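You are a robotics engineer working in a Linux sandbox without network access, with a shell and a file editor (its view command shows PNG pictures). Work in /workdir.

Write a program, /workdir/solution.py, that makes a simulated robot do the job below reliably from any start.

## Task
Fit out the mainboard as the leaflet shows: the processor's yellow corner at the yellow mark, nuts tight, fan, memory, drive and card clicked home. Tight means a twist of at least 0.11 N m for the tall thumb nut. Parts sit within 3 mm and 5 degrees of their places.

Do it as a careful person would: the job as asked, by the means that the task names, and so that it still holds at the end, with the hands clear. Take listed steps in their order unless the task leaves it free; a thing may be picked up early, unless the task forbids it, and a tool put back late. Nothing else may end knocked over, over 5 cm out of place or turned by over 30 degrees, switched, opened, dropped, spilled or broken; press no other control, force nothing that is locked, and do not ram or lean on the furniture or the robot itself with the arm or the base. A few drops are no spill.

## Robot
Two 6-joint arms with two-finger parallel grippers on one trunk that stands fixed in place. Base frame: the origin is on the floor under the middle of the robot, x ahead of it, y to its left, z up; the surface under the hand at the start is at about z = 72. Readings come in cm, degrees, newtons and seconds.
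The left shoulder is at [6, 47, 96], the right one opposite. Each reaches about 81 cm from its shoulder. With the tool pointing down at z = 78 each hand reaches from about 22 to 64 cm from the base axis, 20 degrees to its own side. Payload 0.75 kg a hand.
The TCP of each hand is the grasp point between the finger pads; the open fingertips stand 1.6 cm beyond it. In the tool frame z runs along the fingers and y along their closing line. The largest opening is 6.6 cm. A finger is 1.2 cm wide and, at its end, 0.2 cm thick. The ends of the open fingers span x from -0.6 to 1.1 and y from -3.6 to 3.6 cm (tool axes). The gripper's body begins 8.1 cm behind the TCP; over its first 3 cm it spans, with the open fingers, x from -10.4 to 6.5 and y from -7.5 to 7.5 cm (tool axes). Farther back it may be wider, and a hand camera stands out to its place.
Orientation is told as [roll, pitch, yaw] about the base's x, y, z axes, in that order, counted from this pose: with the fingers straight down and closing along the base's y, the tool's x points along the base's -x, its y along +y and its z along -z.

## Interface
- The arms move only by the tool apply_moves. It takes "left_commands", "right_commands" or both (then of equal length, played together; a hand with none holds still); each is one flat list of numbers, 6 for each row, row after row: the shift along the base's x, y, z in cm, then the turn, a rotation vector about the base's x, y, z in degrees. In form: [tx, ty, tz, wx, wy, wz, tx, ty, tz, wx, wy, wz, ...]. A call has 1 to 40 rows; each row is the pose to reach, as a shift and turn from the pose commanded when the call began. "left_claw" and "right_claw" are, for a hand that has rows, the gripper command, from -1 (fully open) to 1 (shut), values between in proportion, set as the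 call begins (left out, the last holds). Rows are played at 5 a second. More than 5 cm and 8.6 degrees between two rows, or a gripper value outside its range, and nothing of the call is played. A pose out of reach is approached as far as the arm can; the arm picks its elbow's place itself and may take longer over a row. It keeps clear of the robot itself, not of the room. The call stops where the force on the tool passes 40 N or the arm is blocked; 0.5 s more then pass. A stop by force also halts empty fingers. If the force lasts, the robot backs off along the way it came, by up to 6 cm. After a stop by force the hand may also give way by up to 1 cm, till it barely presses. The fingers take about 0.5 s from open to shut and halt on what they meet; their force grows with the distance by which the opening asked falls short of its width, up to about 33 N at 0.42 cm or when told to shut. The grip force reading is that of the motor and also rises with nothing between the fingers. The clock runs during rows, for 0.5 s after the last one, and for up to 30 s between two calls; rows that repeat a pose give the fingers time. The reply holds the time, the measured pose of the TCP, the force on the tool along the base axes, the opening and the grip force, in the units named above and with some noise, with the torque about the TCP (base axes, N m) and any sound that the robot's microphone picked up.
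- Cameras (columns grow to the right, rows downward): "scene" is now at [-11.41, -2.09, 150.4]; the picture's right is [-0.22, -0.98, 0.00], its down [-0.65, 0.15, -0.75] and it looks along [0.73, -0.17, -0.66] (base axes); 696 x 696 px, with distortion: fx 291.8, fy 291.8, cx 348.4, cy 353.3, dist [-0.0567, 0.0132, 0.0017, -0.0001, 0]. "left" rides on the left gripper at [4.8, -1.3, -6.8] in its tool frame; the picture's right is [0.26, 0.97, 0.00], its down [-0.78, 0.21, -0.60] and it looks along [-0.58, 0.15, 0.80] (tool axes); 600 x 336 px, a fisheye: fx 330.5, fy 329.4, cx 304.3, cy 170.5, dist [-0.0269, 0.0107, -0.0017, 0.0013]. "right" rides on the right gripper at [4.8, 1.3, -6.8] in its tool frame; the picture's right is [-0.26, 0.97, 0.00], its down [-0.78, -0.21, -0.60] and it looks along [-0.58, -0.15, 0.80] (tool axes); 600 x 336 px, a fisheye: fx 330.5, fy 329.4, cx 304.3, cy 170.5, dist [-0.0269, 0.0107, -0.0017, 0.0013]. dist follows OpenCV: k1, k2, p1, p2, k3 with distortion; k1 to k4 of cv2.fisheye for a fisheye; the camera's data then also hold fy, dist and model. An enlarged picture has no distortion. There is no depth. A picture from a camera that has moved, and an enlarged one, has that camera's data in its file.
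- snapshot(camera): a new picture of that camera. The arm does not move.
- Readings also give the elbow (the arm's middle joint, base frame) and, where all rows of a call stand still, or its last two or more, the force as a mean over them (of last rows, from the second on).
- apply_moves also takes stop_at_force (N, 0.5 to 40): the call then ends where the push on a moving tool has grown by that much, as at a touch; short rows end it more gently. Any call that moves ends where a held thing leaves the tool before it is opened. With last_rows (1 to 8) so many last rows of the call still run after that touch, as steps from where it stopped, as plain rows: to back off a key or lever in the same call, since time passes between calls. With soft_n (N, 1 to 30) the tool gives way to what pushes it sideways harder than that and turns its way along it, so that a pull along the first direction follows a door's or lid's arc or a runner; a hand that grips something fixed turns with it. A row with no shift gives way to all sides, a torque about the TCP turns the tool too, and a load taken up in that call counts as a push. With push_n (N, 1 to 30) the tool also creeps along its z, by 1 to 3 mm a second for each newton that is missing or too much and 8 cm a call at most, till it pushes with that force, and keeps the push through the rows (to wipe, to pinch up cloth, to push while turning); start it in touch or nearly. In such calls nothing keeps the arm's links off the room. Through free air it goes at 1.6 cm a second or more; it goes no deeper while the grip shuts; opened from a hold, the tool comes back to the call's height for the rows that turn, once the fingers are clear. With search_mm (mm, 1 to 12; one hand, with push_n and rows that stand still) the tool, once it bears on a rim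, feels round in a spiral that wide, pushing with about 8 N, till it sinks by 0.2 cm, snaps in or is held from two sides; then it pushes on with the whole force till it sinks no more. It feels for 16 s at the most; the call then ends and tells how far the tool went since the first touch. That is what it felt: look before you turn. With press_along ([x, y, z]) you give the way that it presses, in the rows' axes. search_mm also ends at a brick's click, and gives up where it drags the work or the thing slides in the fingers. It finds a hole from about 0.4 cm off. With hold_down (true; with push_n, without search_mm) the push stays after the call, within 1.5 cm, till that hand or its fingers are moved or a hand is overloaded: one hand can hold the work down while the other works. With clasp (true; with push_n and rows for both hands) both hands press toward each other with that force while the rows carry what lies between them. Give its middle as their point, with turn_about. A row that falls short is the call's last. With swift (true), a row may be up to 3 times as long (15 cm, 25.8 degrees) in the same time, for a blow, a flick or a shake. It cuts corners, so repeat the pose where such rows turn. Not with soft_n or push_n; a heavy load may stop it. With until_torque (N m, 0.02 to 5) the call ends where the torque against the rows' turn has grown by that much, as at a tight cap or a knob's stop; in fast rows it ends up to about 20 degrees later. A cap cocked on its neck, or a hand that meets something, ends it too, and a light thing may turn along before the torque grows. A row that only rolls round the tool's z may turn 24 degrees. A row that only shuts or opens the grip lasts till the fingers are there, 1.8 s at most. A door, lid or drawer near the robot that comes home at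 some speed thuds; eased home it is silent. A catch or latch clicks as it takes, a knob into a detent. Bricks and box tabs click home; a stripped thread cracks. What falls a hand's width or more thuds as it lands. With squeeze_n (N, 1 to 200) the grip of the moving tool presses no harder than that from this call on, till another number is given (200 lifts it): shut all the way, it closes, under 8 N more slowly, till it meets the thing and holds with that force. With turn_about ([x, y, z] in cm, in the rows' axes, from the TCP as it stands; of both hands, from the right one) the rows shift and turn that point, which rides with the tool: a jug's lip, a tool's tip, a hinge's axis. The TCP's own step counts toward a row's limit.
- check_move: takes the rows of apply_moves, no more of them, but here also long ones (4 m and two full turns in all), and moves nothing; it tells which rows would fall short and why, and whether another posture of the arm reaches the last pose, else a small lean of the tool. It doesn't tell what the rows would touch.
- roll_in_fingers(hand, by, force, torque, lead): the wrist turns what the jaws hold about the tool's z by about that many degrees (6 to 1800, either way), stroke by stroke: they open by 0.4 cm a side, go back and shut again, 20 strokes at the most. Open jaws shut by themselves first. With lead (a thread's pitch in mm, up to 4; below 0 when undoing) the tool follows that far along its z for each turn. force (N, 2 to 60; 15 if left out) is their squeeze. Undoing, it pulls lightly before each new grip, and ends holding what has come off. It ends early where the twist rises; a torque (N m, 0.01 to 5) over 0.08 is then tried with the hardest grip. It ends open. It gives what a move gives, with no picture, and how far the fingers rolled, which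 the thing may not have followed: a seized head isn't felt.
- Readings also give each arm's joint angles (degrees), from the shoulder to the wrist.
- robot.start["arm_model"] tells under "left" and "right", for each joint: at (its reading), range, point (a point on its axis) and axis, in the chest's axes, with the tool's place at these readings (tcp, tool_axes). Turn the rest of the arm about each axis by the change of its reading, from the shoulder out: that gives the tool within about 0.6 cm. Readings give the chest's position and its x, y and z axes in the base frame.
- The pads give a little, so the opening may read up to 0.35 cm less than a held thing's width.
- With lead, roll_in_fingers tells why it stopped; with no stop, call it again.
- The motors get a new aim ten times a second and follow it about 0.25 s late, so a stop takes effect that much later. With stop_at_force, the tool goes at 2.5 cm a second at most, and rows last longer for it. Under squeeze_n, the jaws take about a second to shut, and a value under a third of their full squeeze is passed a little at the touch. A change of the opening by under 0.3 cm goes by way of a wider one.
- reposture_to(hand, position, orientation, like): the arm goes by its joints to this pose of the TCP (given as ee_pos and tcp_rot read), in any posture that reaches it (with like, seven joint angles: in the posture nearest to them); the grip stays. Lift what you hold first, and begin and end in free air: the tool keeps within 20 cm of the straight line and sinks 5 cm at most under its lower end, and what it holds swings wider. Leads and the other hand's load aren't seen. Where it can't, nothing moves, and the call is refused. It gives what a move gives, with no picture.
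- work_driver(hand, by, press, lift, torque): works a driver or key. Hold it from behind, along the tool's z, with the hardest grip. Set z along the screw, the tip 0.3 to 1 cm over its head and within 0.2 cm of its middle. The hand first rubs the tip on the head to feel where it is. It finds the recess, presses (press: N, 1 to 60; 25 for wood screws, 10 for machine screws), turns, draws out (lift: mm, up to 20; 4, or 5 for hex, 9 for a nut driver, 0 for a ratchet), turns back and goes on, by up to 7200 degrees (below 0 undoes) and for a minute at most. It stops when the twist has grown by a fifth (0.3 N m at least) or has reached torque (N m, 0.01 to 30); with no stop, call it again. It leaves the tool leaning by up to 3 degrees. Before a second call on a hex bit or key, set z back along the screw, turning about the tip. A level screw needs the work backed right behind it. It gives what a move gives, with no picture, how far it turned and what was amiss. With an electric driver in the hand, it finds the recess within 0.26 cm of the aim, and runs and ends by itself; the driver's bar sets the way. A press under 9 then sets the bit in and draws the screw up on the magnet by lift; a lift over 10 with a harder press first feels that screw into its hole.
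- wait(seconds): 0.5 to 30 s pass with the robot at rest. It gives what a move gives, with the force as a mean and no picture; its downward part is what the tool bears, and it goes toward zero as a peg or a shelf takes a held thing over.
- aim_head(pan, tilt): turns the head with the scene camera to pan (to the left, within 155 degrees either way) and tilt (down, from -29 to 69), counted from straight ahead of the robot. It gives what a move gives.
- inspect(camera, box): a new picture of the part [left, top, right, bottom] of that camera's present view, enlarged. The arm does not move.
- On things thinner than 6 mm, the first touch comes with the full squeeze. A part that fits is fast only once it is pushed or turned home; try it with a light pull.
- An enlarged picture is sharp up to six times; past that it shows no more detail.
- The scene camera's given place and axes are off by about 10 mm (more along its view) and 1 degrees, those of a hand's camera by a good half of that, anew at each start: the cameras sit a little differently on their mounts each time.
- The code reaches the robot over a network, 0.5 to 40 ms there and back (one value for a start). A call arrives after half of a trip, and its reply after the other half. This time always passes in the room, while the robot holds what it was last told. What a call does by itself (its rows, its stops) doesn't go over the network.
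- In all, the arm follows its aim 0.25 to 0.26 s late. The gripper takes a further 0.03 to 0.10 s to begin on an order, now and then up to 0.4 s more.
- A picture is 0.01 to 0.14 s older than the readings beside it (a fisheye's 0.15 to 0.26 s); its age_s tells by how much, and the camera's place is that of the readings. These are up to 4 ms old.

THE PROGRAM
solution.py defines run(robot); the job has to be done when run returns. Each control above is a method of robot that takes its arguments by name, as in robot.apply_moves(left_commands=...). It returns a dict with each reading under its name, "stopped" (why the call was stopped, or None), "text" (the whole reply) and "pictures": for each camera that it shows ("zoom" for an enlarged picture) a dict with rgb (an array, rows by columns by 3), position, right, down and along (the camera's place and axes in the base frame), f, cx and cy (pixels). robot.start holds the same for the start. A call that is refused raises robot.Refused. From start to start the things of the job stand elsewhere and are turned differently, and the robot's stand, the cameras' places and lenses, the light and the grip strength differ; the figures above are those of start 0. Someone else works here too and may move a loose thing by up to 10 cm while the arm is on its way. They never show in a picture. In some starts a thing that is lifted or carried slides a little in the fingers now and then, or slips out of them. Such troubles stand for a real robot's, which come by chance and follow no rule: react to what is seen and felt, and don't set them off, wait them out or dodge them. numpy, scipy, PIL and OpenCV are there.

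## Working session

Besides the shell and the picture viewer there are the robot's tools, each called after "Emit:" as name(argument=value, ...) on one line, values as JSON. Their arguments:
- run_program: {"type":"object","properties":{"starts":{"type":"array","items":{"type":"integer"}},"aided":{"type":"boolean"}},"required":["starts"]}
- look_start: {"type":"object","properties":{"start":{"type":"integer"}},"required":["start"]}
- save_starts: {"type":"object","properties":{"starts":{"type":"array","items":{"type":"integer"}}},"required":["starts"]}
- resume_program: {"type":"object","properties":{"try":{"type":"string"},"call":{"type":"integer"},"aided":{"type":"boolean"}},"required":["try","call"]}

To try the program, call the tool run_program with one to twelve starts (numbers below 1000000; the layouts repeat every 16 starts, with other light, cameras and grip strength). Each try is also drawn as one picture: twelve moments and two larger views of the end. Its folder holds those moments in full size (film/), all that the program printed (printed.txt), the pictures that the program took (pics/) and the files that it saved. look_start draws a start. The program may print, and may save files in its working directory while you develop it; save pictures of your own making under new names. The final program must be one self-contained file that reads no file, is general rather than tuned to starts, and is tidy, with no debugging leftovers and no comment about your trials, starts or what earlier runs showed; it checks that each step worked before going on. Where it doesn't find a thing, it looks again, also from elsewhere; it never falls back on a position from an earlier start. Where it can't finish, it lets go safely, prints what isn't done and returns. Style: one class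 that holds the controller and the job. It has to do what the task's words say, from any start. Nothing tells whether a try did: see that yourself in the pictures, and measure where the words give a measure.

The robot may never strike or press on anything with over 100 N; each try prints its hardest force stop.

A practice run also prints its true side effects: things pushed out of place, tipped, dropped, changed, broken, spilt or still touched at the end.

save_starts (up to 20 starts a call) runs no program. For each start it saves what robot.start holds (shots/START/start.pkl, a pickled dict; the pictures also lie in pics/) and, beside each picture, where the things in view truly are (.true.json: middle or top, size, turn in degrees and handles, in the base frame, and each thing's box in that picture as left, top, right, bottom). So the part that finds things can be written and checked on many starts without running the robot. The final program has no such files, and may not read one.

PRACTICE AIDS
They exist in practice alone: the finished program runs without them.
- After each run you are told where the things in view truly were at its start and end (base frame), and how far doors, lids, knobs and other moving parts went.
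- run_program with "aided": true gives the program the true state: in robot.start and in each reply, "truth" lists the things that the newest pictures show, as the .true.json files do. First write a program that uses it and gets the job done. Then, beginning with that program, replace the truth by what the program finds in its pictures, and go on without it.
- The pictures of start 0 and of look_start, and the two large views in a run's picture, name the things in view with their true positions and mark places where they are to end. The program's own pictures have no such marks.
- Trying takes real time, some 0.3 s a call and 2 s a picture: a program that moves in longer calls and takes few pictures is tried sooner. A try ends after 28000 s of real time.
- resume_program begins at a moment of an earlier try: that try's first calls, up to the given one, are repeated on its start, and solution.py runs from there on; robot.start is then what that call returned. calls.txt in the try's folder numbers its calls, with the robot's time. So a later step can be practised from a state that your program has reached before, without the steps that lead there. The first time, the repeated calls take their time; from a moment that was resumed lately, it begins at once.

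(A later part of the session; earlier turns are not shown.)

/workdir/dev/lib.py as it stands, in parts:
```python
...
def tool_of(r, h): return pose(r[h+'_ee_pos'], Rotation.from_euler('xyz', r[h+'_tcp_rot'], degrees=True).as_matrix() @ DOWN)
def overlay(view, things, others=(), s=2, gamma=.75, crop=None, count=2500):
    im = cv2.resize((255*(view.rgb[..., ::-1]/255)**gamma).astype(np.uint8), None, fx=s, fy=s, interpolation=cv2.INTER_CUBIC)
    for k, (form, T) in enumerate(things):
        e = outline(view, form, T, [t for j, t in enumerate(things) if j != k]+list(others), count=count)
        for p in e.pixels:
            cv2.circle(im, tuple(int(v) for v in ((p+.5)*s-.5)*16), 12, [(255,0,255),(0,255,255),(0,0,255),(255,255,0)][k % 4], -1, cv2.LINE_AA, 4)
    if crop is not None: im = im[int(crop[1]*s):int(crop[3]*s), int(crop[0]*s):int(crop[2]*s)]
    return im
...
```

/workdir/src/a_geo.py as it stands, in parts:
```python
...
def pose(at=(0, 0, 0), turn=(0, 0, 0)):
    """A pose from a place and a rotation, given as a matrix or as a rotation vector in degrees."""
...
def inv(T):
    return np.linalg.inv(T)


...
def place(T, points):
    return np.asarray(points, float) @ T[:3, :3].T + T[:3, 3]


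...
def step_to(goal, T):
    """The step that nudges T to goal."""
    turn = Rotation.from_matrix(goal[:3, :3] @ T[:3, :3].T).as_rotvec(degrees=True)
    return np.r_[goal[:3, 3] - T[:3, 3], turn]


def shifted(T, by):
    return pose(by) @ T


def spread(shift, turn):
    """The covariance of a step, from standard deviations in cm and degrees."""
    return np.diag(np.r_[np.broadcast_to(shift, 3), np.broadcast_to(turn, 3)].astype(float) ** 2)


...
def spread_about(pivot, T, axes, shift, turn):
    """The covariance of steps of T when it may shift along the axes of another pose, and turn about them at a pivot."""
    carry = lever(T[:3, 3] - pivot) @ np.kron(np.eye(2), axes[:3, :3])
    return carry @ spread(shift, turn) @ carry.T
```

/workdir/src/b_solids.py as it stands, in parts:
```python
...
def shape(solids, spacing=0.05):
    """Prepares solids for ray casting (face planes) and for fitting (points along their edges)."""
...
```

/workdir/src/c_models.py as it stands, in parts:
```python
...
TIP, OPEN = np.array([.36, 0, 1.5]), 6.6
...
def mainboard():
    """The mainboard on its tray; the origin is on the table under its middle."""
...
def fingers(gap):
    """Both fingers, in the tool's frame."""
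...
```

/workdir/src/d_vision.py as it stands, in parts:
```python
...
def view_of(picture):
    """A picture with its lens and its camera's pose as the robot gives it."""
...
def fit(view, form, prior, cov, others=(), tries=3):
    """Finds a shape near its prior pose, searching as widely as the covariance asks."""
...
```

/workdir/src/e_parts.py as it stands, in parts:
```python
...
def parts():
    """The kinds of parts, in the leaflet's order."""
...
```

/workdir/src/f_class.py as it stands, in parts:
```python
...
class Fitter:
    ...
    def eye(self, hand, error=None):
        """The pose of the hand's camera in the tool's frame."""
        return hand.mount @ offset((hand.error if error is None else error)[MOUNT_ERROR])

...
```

View /workdir/runs/054_start106/film.png

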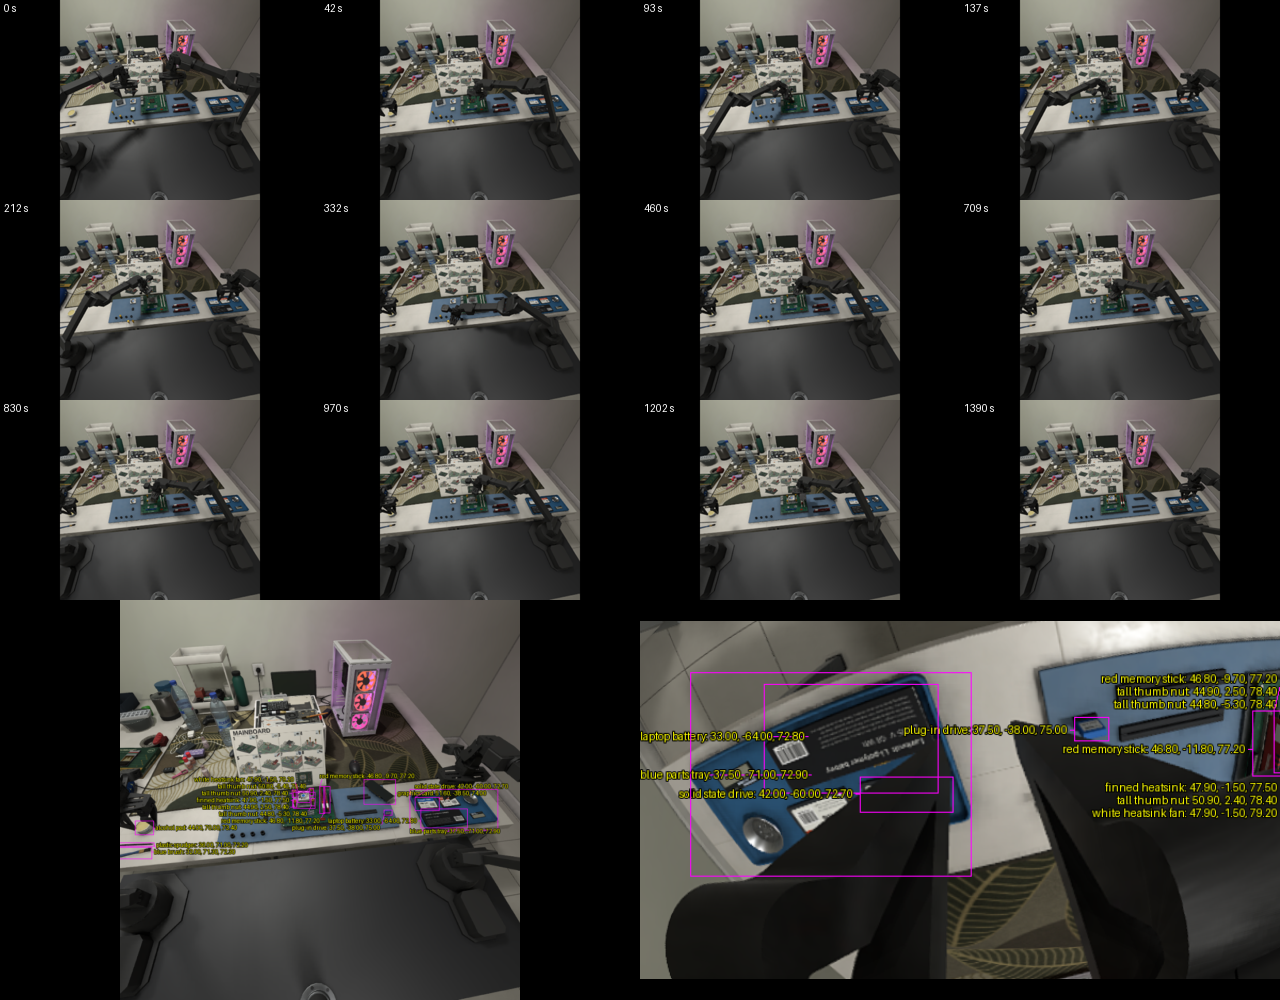

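View /workdir/runs/054_start103/film.png

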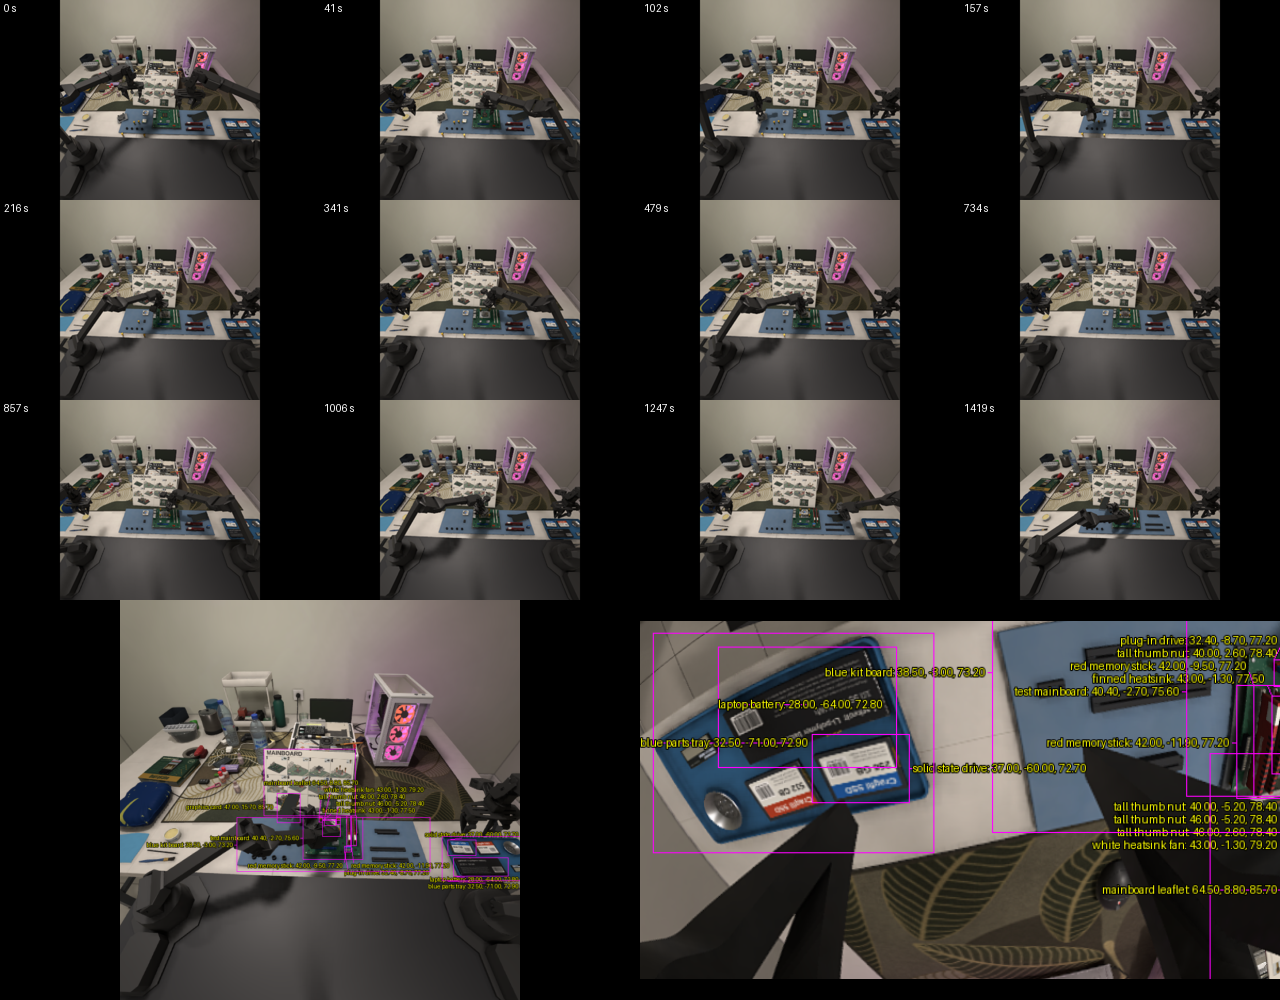

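```bash
cd /workdir; ls runs/054_start106/pics | grep png | tail -62 | tr '\n' ' '; echo; ls runs/054_start103/pics | grep png | tail -24 | tr '\n' ' '; echo; sed -n 640,705p runs/054_start106/calls.txt | awk '{printf "%s %s %s | ", $1,$2,$4}'; echo; sed -n 640,686p runs/054_start103/calls.txt | awk '{printf "%s %s %s | ", $1,$2,$4}'; cat runs/054_start103/pics/$(ls runs/054_start103/pics | grep json | tail -1)
cat > tools/sheet.py <<'EOF'
import sys, glob, cv2, numpy as np
run, a, b, out = sys.argv[1], int(sys.argv[2]), int(sys.argv[3]), sys.argv[4]
fs = sorted(glob.glob(f'/workdir/runs/{run}/pics/*.png'))[a:b or None]
tiles = []
for f in fs:
    im = cv2.imread(f); s = min(480 / im.shape[1], 340 / im.shape[0]); im = cv2.resize(im, None, fx=s, fy=s, interpolation=cv2.INTER_AREA)
    im = (255 * (im / 255) ** 0.7).astype(np.uint8)
    t = np.zeros((340, 480, 3), np.uint8); t[:im.shape[0], :im.shape[1]] = im
    cv2.putText(t, f.split('/')[-1], (3, 15), 0, .5, (0, 255, 255), 1); tiles.append(t)
while len(tiles) % 4: tiles.append(0 * tiles[0])
cv2.imwrite(out, np.vstack([np.hstack(tiles[k:k + 4]) for k in range(0, len(tiles), 4)]))
EOF
python tools/sheet.py 054_start106 -48 -32 view/s106.png; python tools/sheet.py 054_start103 -16 0 view/s103.png
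```

```text
396_zoom.png 398_zoom.png 404_zoom.png 408_zoom.png 411_zoom.png 457_zoom.png 493_zoom.png 523_zoom.png 551_zoom.png 582_zoom.png 609_zoom.png 638_zoom.png 663_zoom.png 689_left.png 691_zoom.png 695_zoom.png 697_zoom.png 699_zoom.png 708_right.png 710_zoom.png 714_zoom.png 717_zoom.png 719_zoom.png 731_right.png 733_zoom.png 737_zoom.png 739_zoom.png 741_zoom.png 754_zoom.png 759_zoom.png 760_zoom.png 761_zoom.png 765_zoom.png 766_zoom.png 767_zoom.png 771_zoom.png 772_zoom.png 773_zoom.png 777_zoom.png 778_zoom.png 779_zoom.png 783_zoom.png 784_zoom.png 785_zoom.png 789_zoom.png 790_zoom.png 791_zoom.png 796_zoom.png 797_zoom.png 798_zoom.png 802_zoom.png 803_zoom.png 804_zoom.png 808_zoom.png 809_zoom.png 810_zoom.png 814_zoom.png 815_zoom.png 816_zoom.png 820_zoom.png 821_zoom.png 822_zoom.png 
684_zoom.png 691_right.png 693_zoom.png 697_zoom.png 699_zoom.png 701_zoom.png 713_right.png 715_right.png 717_zoom.png 727_zoom.png 728_zoom.png 729_zoom.png 731_right.png 733_zoom.png 741_zoom.png 743_right.png 746_left.png 748_left.png 750_zoom.png 756_left.png 758_zoom.png 760_zoom.png 776_zoom.png 778_zoom.png 
640 1165.0 apply_moves | 641 1165.0 inspect | 642 1167.9 apply_moves | 643 1167.9 inspect | 644 1170.4 apply_moves | 645 1172.2 apply_moves | 646 1173.9 apply_moves | 647 1175.0 apply_moves | 648 1176.2 apply_moves | 649 1178.3 apply_moves | 650 1183.8 apply_moves | 651 1188.0 apply_moves | 652 1188.0 snapshot | 653 1190.9 apply_moves | 654 1190.9 inspect | 655 1193.6 apply_moves | 656 1194.5 apply_moves | 657 1196.9 apply_moves | 658 1196.9 inspect | 659 1202.4 apply_moves | 660 1202.4 inspect | 661 1205.3 apply_moves | 662 1205.3 inspect | 663 1208.2 apply_moves | 664 1209.9 apply_moves | 665 1211.6 apply_moves | 666 1213.3 apply_moves | 667 1215.0 apply_moves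 | 668 1216.7 apply_moves | 669 1217.8 apply_moves | 670 1218.8 apply_moves | 671 1221.1 apply_moves | 672 1230.0 apply_moves | 673 1232.0 apply_moves | 674 1232.0 snapshot | 675 1234.5 apply_moves | 676 1234.6 inspect | 677 1237.3 apply_moves | 678 1238.2 apply_moves | 679 1240.5 apply_moves | 680 1240.5 inspect | 681 1246.2 apply_moves | 682 1246.2 inspect | 683 1249.0 apply_moves | 684 1249.0 inspect | 685 1251.8 apply_moves | 686 1253.5 apply_moves | 687 1255.2 apply_moves | 688 1257.1 apply_moves | 689 1258.8 apply_moves | 690 1262.3 apply_moves | 691 1263.0 reposture_to | 692 1265.1 apply_moves | 693 1266.2 apply_moves | 694 1267.1 apply_moves | 695 1269.3 apply_moves | 696 1269.3 inspect | 697 1271.4 reposture_to | 698 1272.1 reposture_to | 699 1274.4 apply_moves | 700 1278.8 apply_moves | 701 1278.8 inspect | 702 1278.8 inspect | 703 1278.8 inspect | 704 1289.7 reposture_to | 705 1290.4 reposture_to | 
640 1213.2 apply_moves | 641 1213.2 inspect | 642 1218.1 apply_moves | 643 1218.2 inspect | 644 1220.8 apply_moves | 645 1220.8 inspect | 646 1223.2 apply_moves | 647 1225.0 apply_moves | 648 1226.9 apply_moves | 649 1228.6 apply_moves | 650 1230.7 apply_moves | 651 1233.0 apply_moves | 652 1234.2 apply_moves | 653 1235.1 apply_moves | 654 1237.2 apply_moves | 655 1246.8 apply_moves | 656 1246.8 snapshot | 657 1257.4 apply_moves | 658 1257.4 snapshot | 659 1261.6 apply_moves | 660 1261.6 inspect | 661 1264.0 apply_moves | 662 1265.8 apply_moves | 663 1267.7 apply_moves | 664 1269.1 apply_moves | 665 1269.8 reposture_to | 666 1270.6 reposture_to | 667 1271.5 apply_moves | 668 1273.8 apply_moves | 669 1278.0 apply_moves | 670 1278.0 inspect | 671 1278.0 inspect | 672 1278.0 inspect | 673 1287.8 apply_moves | 674 1287.8 snapshot | 675 1291.6 apply_moves | 676 1291.6 inspect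 | 677 1294.0 apply_moves | 678 1295.7 apply_moves | 679 1297.5 apply_moves | 680 1299.3 apply_moves | 681 1301.0 apply_moves | 682 1302.4 apply_moves | 683 1304.9 apply_moves | 684 1304.9 inspect | 685 1310.8 apply_moves | 686 1310.8 snapshot | {"position": [33.54, 0.32, 90.63], "right": [-0.988, -0.1391, 0.0665], "down": [-0.1137, 0.9488, 0.2948], "along": [-0.1041, 0.2837, -0.9532], "f": 450.7, "cx": 232.2, "cy": 305.4, "age_s": 0.214}
```

View /workdir/view/s106.png

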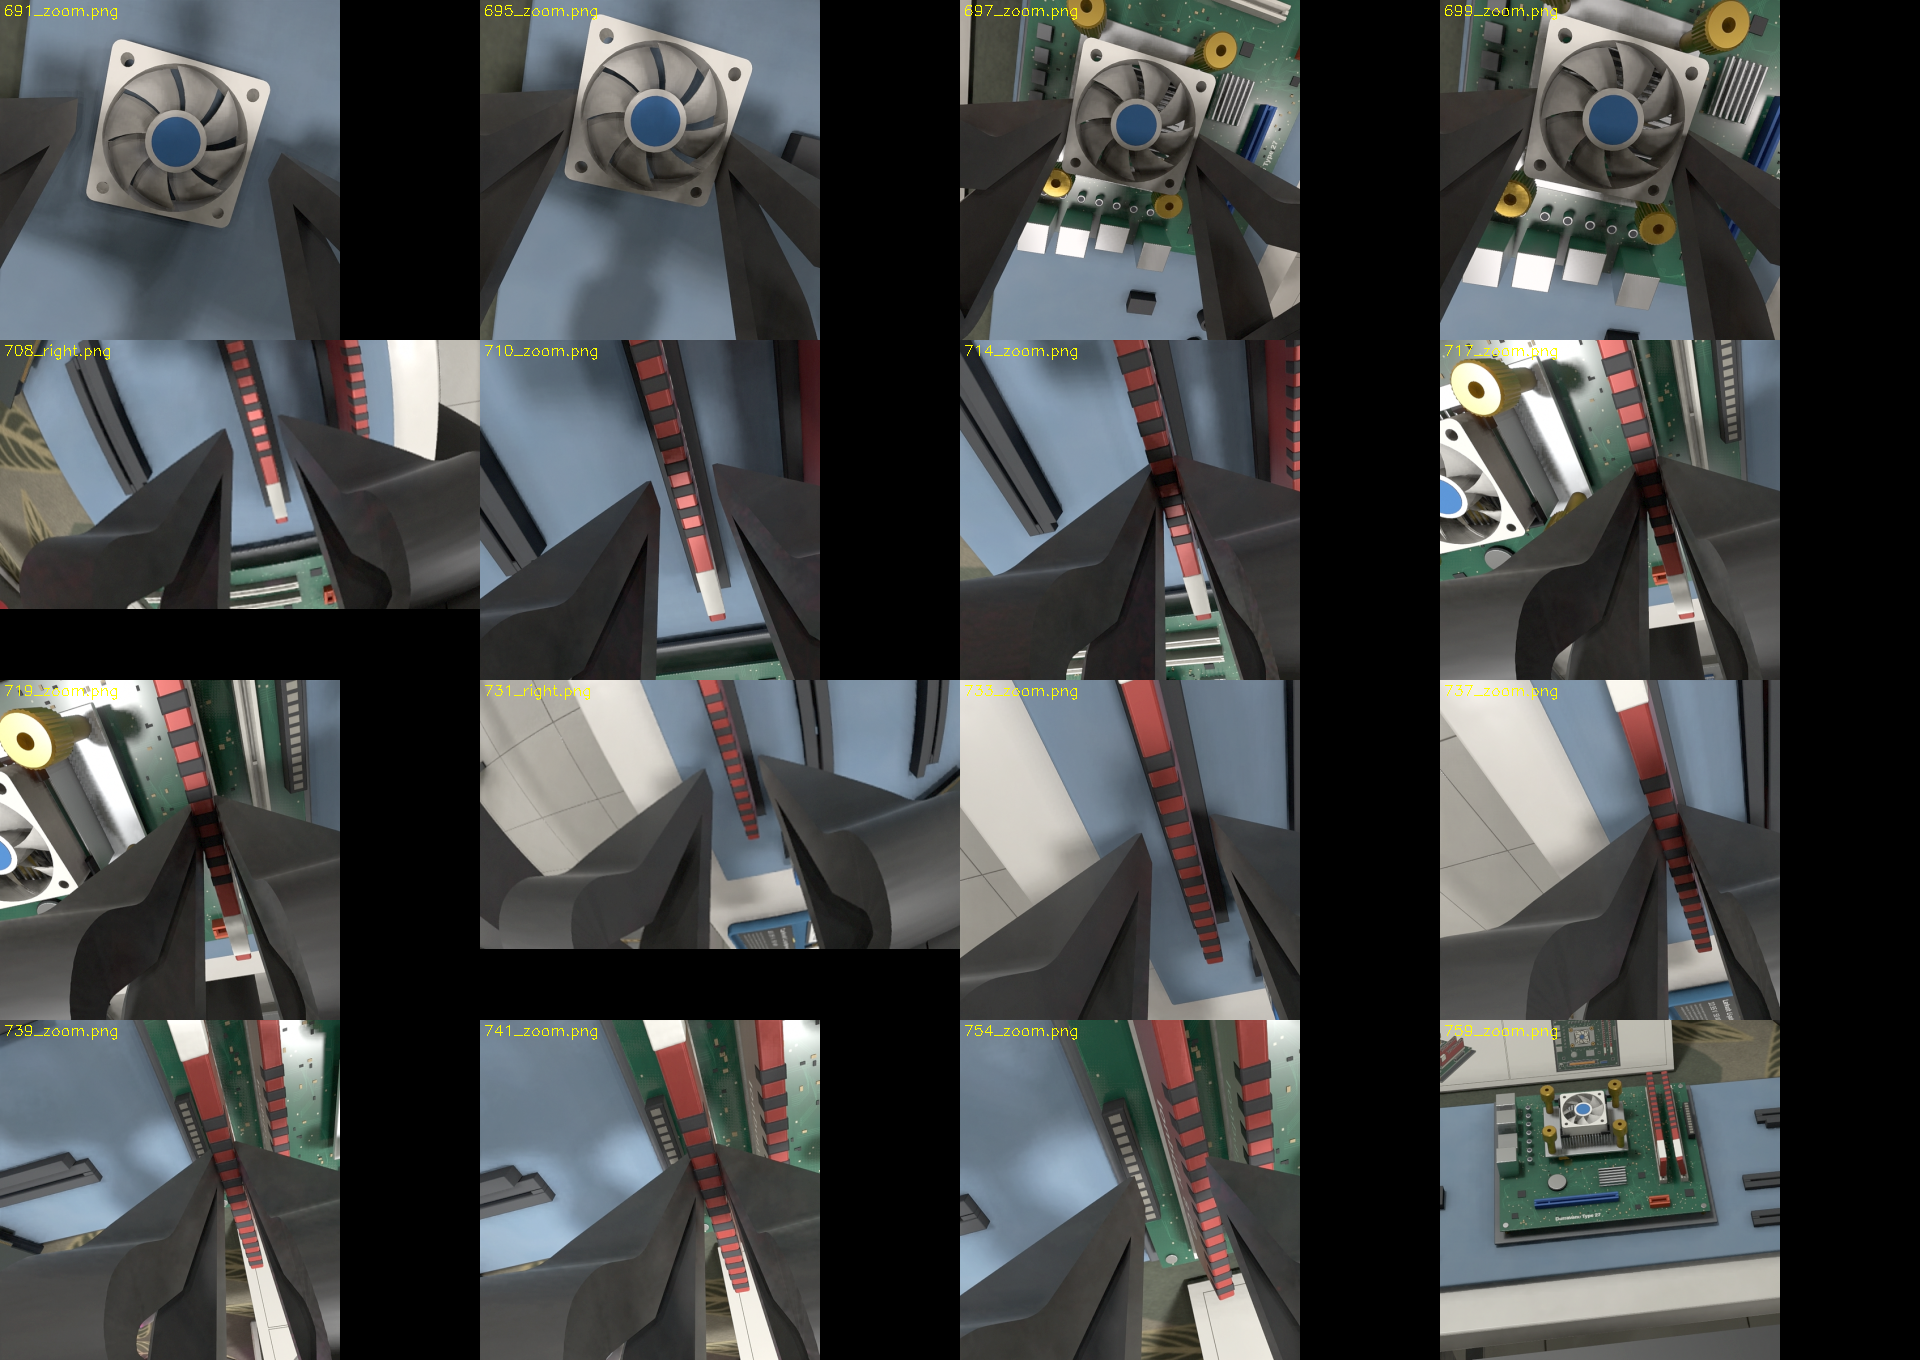

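View /workdir/view/s103.png

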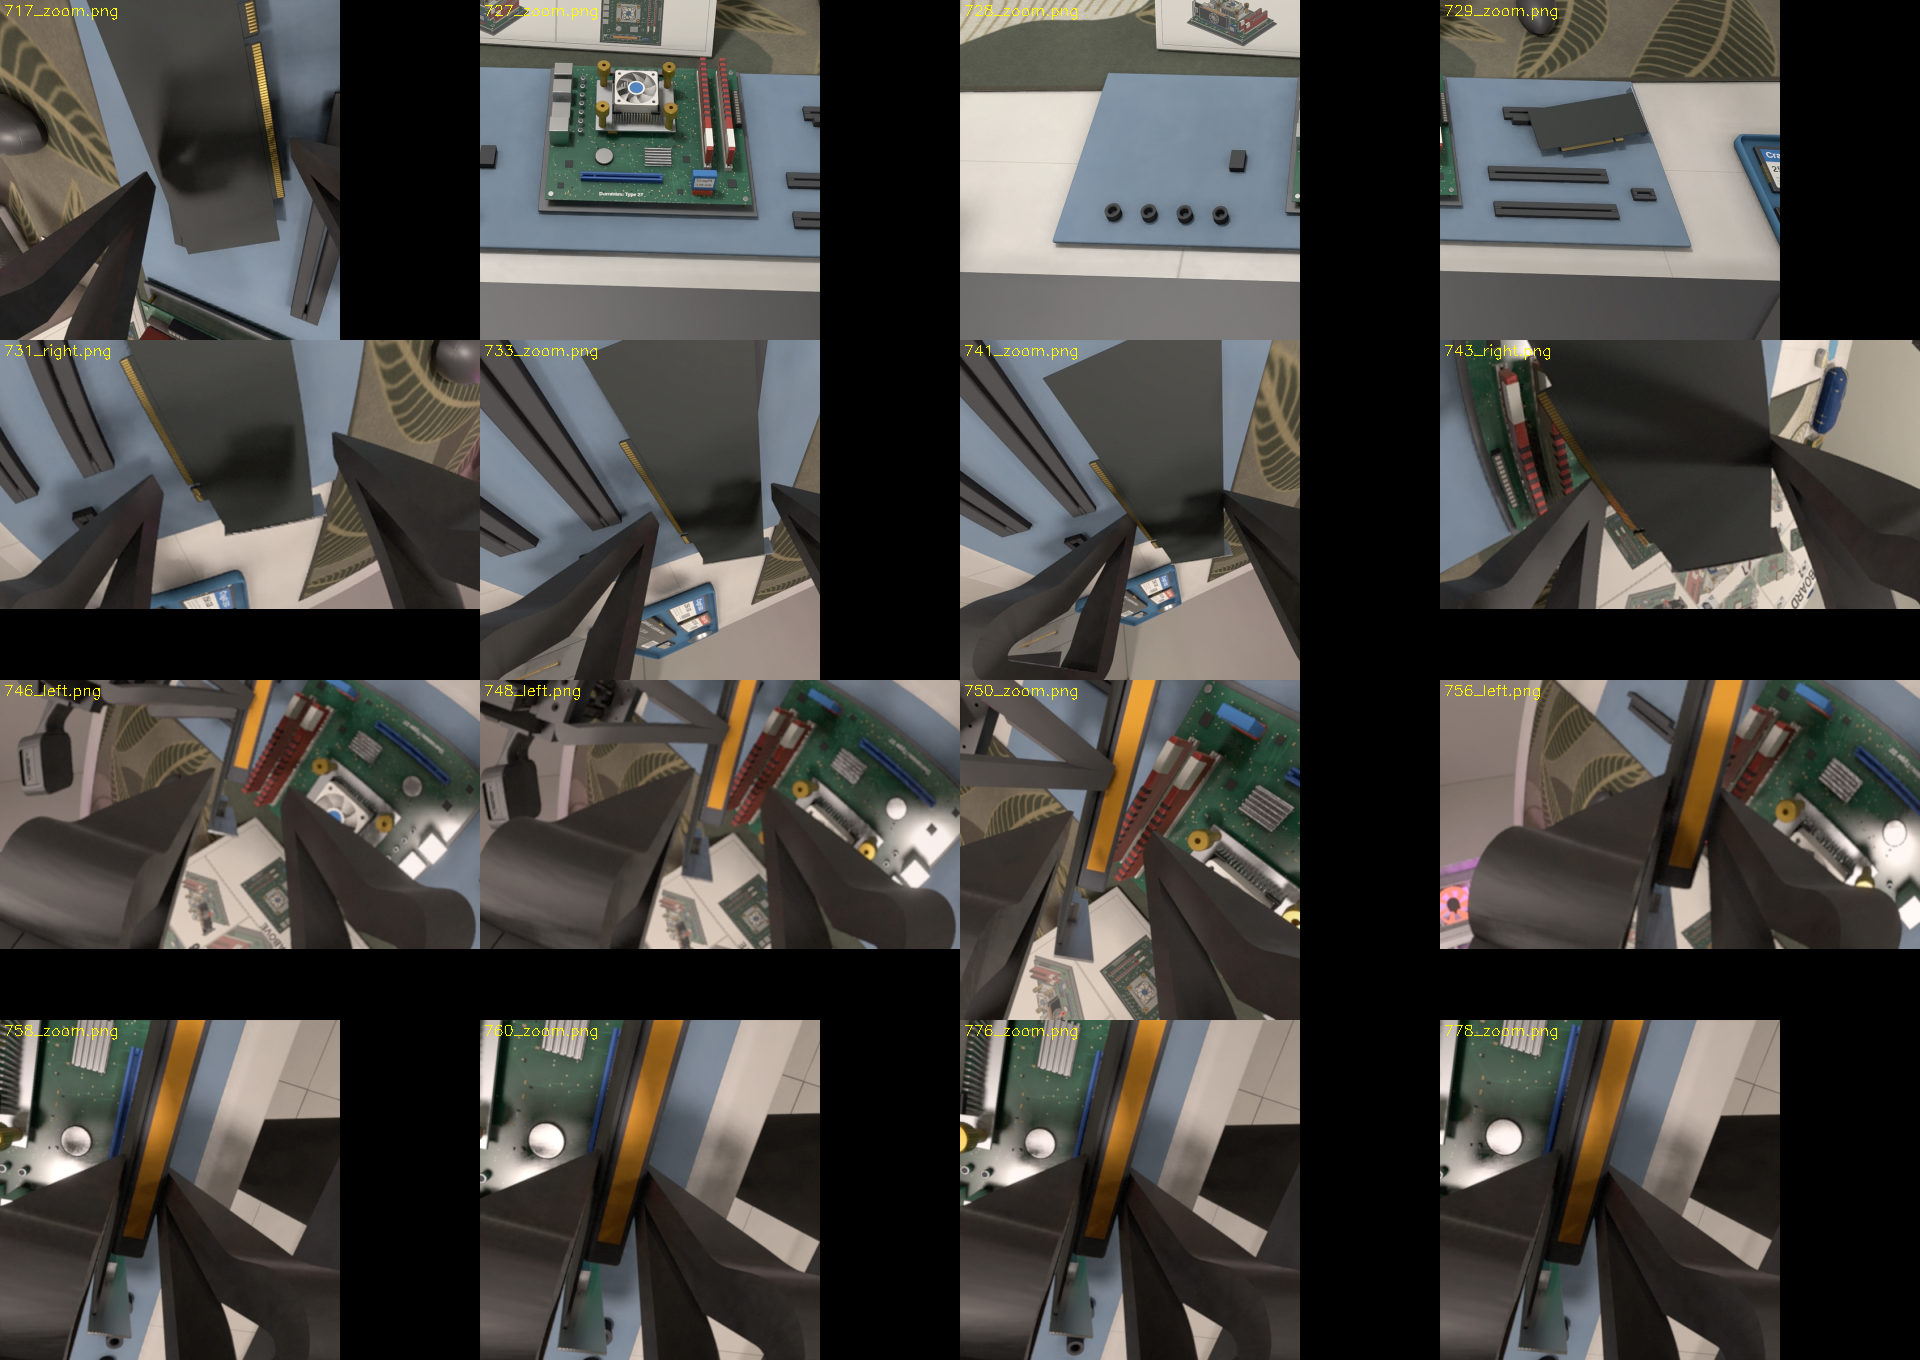

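```bash
cd /workdir; export OMP_NUM_THREADS=1 OPENBLAS_NUM_THREADS=1; grep -n "def overlay" -A14 dev/lib.py; cat > dev/t82.py <<'EOF'
exec(open('/workdir/dev/harness.py').read())
import json
np.set_printoptions(precision=2, suppress=True, linewidth=150)
K = {k.name: k for k in parts()}; board = shape(mainboard())
def load(run, name):
    p = json.load(open(f'/workdir/runs/{run}/pics/{name}.json')); p['rgb'] = cv2.imread(f'/workdir/runs/{run}/pics/{name}.png')[..., ::-1]
    return view_of(p)
start = pickle.load(open('/workdir/shots/7/start.pkl', 'rb'))
mount = inv(tool_of(start, 'left')) @ view_of(start['pictures']['left']).pose
B = pose((40.4, -2.7, 72)); goal = K['card'].places[0]
fitted = [(K[n].form, T) for n in ('heatsink', 'fan', 'stick', 'drive', 'nut') for T in K[n].places]
tiles = []
for name in ('758_zoom', '760_zoom', '776_zoom', '778_zoom'):
    v = load('054_start103', name); v.pose = inv(B) @ v.pose; tool = v.pose @ inv(mount)
    print(name, v.rgb.shape, 'tool as read', tool[:3, 3], 'z', tool[:3, 2], 'y', tool[:3, 1])
    jaws = (shape(fingers(1.5)), tool)
    guess = shifted(goal, (2.6 if name[:3] in ('758', '776') else 1.5) * Z)
    f = fit(v, board, np.eye(4), spread_about(v.pose[:3, 3], np.eye(4), np.eye(4), 1, 4), [jaws, (K['card'].form, guess)] + fitted, 8)
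    v.pose = inv(f.pose) @ v.pose; tool = v.pose @ inv(mount); jaws = (jaws[0], tool)
    f = fit(v, board, np.eye(4), spread(.2, 1), [jaws, (K['card'].form, guess)] + fitted); v.pose = inv(f.pose) @ v.pose
    tool = v.pose @ inv(mount); jaws = (jaws[0], tool)
    j = fit(v, jaws[0], tool, spread_about(v.pose[:3, 3], tool, np.eye(4), .3, 1.5), [(K['card'].form, guess)], 6); jaws = (jaws[0], j.pose)
    c = fit(v, K['card'].form, guess, spread_about(place(guess, 5 * Z), guess, np.eye(4), .4, 3), [jaws, (board, np.eye(4))] + fitted, 8)
    print(' board', f.support, 'jaws', j.support, 'card', c.support, step_to(c.pose, guess), 'sd', np.sqrt(np.diag(c.cov)), 'tip in card', place(inv(c.pose) @ j.pose, TIP), 'tool z', j.pose[:3, 2], 'y', j.pose[:3, 1])
    tiles.append(overlay(v, [(board, np.eye(4)), (K['card'].form, c.pose), jaws], fitted, s=1.5, count=400))
h = min(t.shape[0] for t in tiles); cv2.imwrite('view/c103.png', np.hstack([t[:h] for t in tiles[1::2]]))
EOF
python dev/t82.py
```

```text
14:def overlay(view, things, others=(), s=2, gamma=.75, crop=None, count=2500):
15-    im = cv2.resize((255*(view.rgb[..., ::-1]/255)**gamma).astype(np.uint8), None, fx=s, fy=s, interpolation=cv2.INTER_CUBIC)
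16-    for k, (form, T) in enumerate(things):
17-        e = outline(view, form, T, [t for j, t in enumerate(things) if j != k]+list(others), count=count)
18-        for p in e.pixels:
19-            cv2.circle(im, tuple(int(v) for v in ((p+.5)*s-.5)*16), 12, [(255,0,255),(0,255,255),(0,0,255),(255,255,0)][k % 4], -1, cv2.LINE_AA, 4)
20-    if crop is not None: im = im[int(crop[1]*s):int(crop[3]*s), int(crop[0]*s):int(crop[2]*s)]
21-    return im
22-def sheet(ims, cols, size=None, out='/workdir/view/m.png'):
23-    if size: ims = [cv2.resize(i, None, fx=size/max(i.shape[:2]), fy=size/max(i.shape[:2]), interpolation=cv2.INTER_AREA) for i in ims]
24-    H = max(i.shape[0] for i in ims); W = max(i.shape[1] for i in ims)
25-    ims = [np.pad(i, ((0, H-i.shape[0]), (0, W-i.shape[1]), (0, 0))) for i in ims]
26-    while len(ims) % cols: ims.append(ims[0]*0)
27-    cv2.imwrite(out, np.vstack([np.hstack(ims[i:i+cols]) for i in range(0, len(ims), cols)]))
28-MOUNT={'left':pose([4.75,-1.257,-6.78],[-31.14,-23.95,72.42]),'right':pose([4.75,1.257,-6.78],[-25.69,-33.34,100.8])}
758_zoom (600, 600, 3) tool as read [-8.04  5.09 12.  ] z [ 0.01 -0.32 -0.95] y [-0.99  0.12 -0.04]
 board 0.4586608712725935 jaws 0.4712920636703214 card 0.7651132901856164 [-0.6   0.4  -0.05 -0.3  -3.92 -6.53] sd [0.   0.02 0.02 0.18 0.06 0.03] tip in card [-0.67  1.76  4.61] tool z [ 0.02 -0.36 -0.93] y [-0.99  0.11 -0.06]
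760_zoom (600, 600, 3) tool as read [-7.79  5.01 10.67] z [ 0.   -0.33 -0.94] y [-0.99  0.11 -0.04]
 board 0.7536998658737963 jaws 0.5201966159043554 card 0.7445194933420523 [-0.02 -0.05 -0.01 -3.56 -3.62 -0.05] sd [0.   0.02 0.02 0.17 0.05 0.03] tip in card [-0.67  1.75  4.54] tool z [ 0.05 -0.42 -0.91] y [-1.   -0.   -0.05]
776_zoom (600, 600, 3) tool as read [-7.84  5.21 11.85] z [-0.01 -0.34 -0.94] y [-0.99  0.1  -0.03]
 board 0.6159059896595755 jaws 0.4574981849282939 card 0.6782476314310302 [-0.08  0.04 -0.47 -4.31 -6.03  1.08] sd [0.01 0.02 0.02 0.19 0.07 0.03] tip in card [-0.65  1.77  4.63] tool z [ 0.09 -0.42 -0.9 ] y [-1.   -0.02 -0.09]
778_zoom (600, 600, 3) tool as read [-7.84  5.25 10.73] z [-0.02 -0.34 -0.94] y [-0.99  0.1  -0.02]
 board 0.6055147997067019 jaws 0.5047005080926344 card 0.7277154197594259 [-0.12  0.03 -0.24 -1.33 -4.71  0.46] sd [0.   0.02 0.02 0.16 0.05 0.02] tip in card [-0.67  1.76  4.6 ] tool z [ 0.06 -0.37 -0.93] y [-1.   -0.01 -0.06]
```

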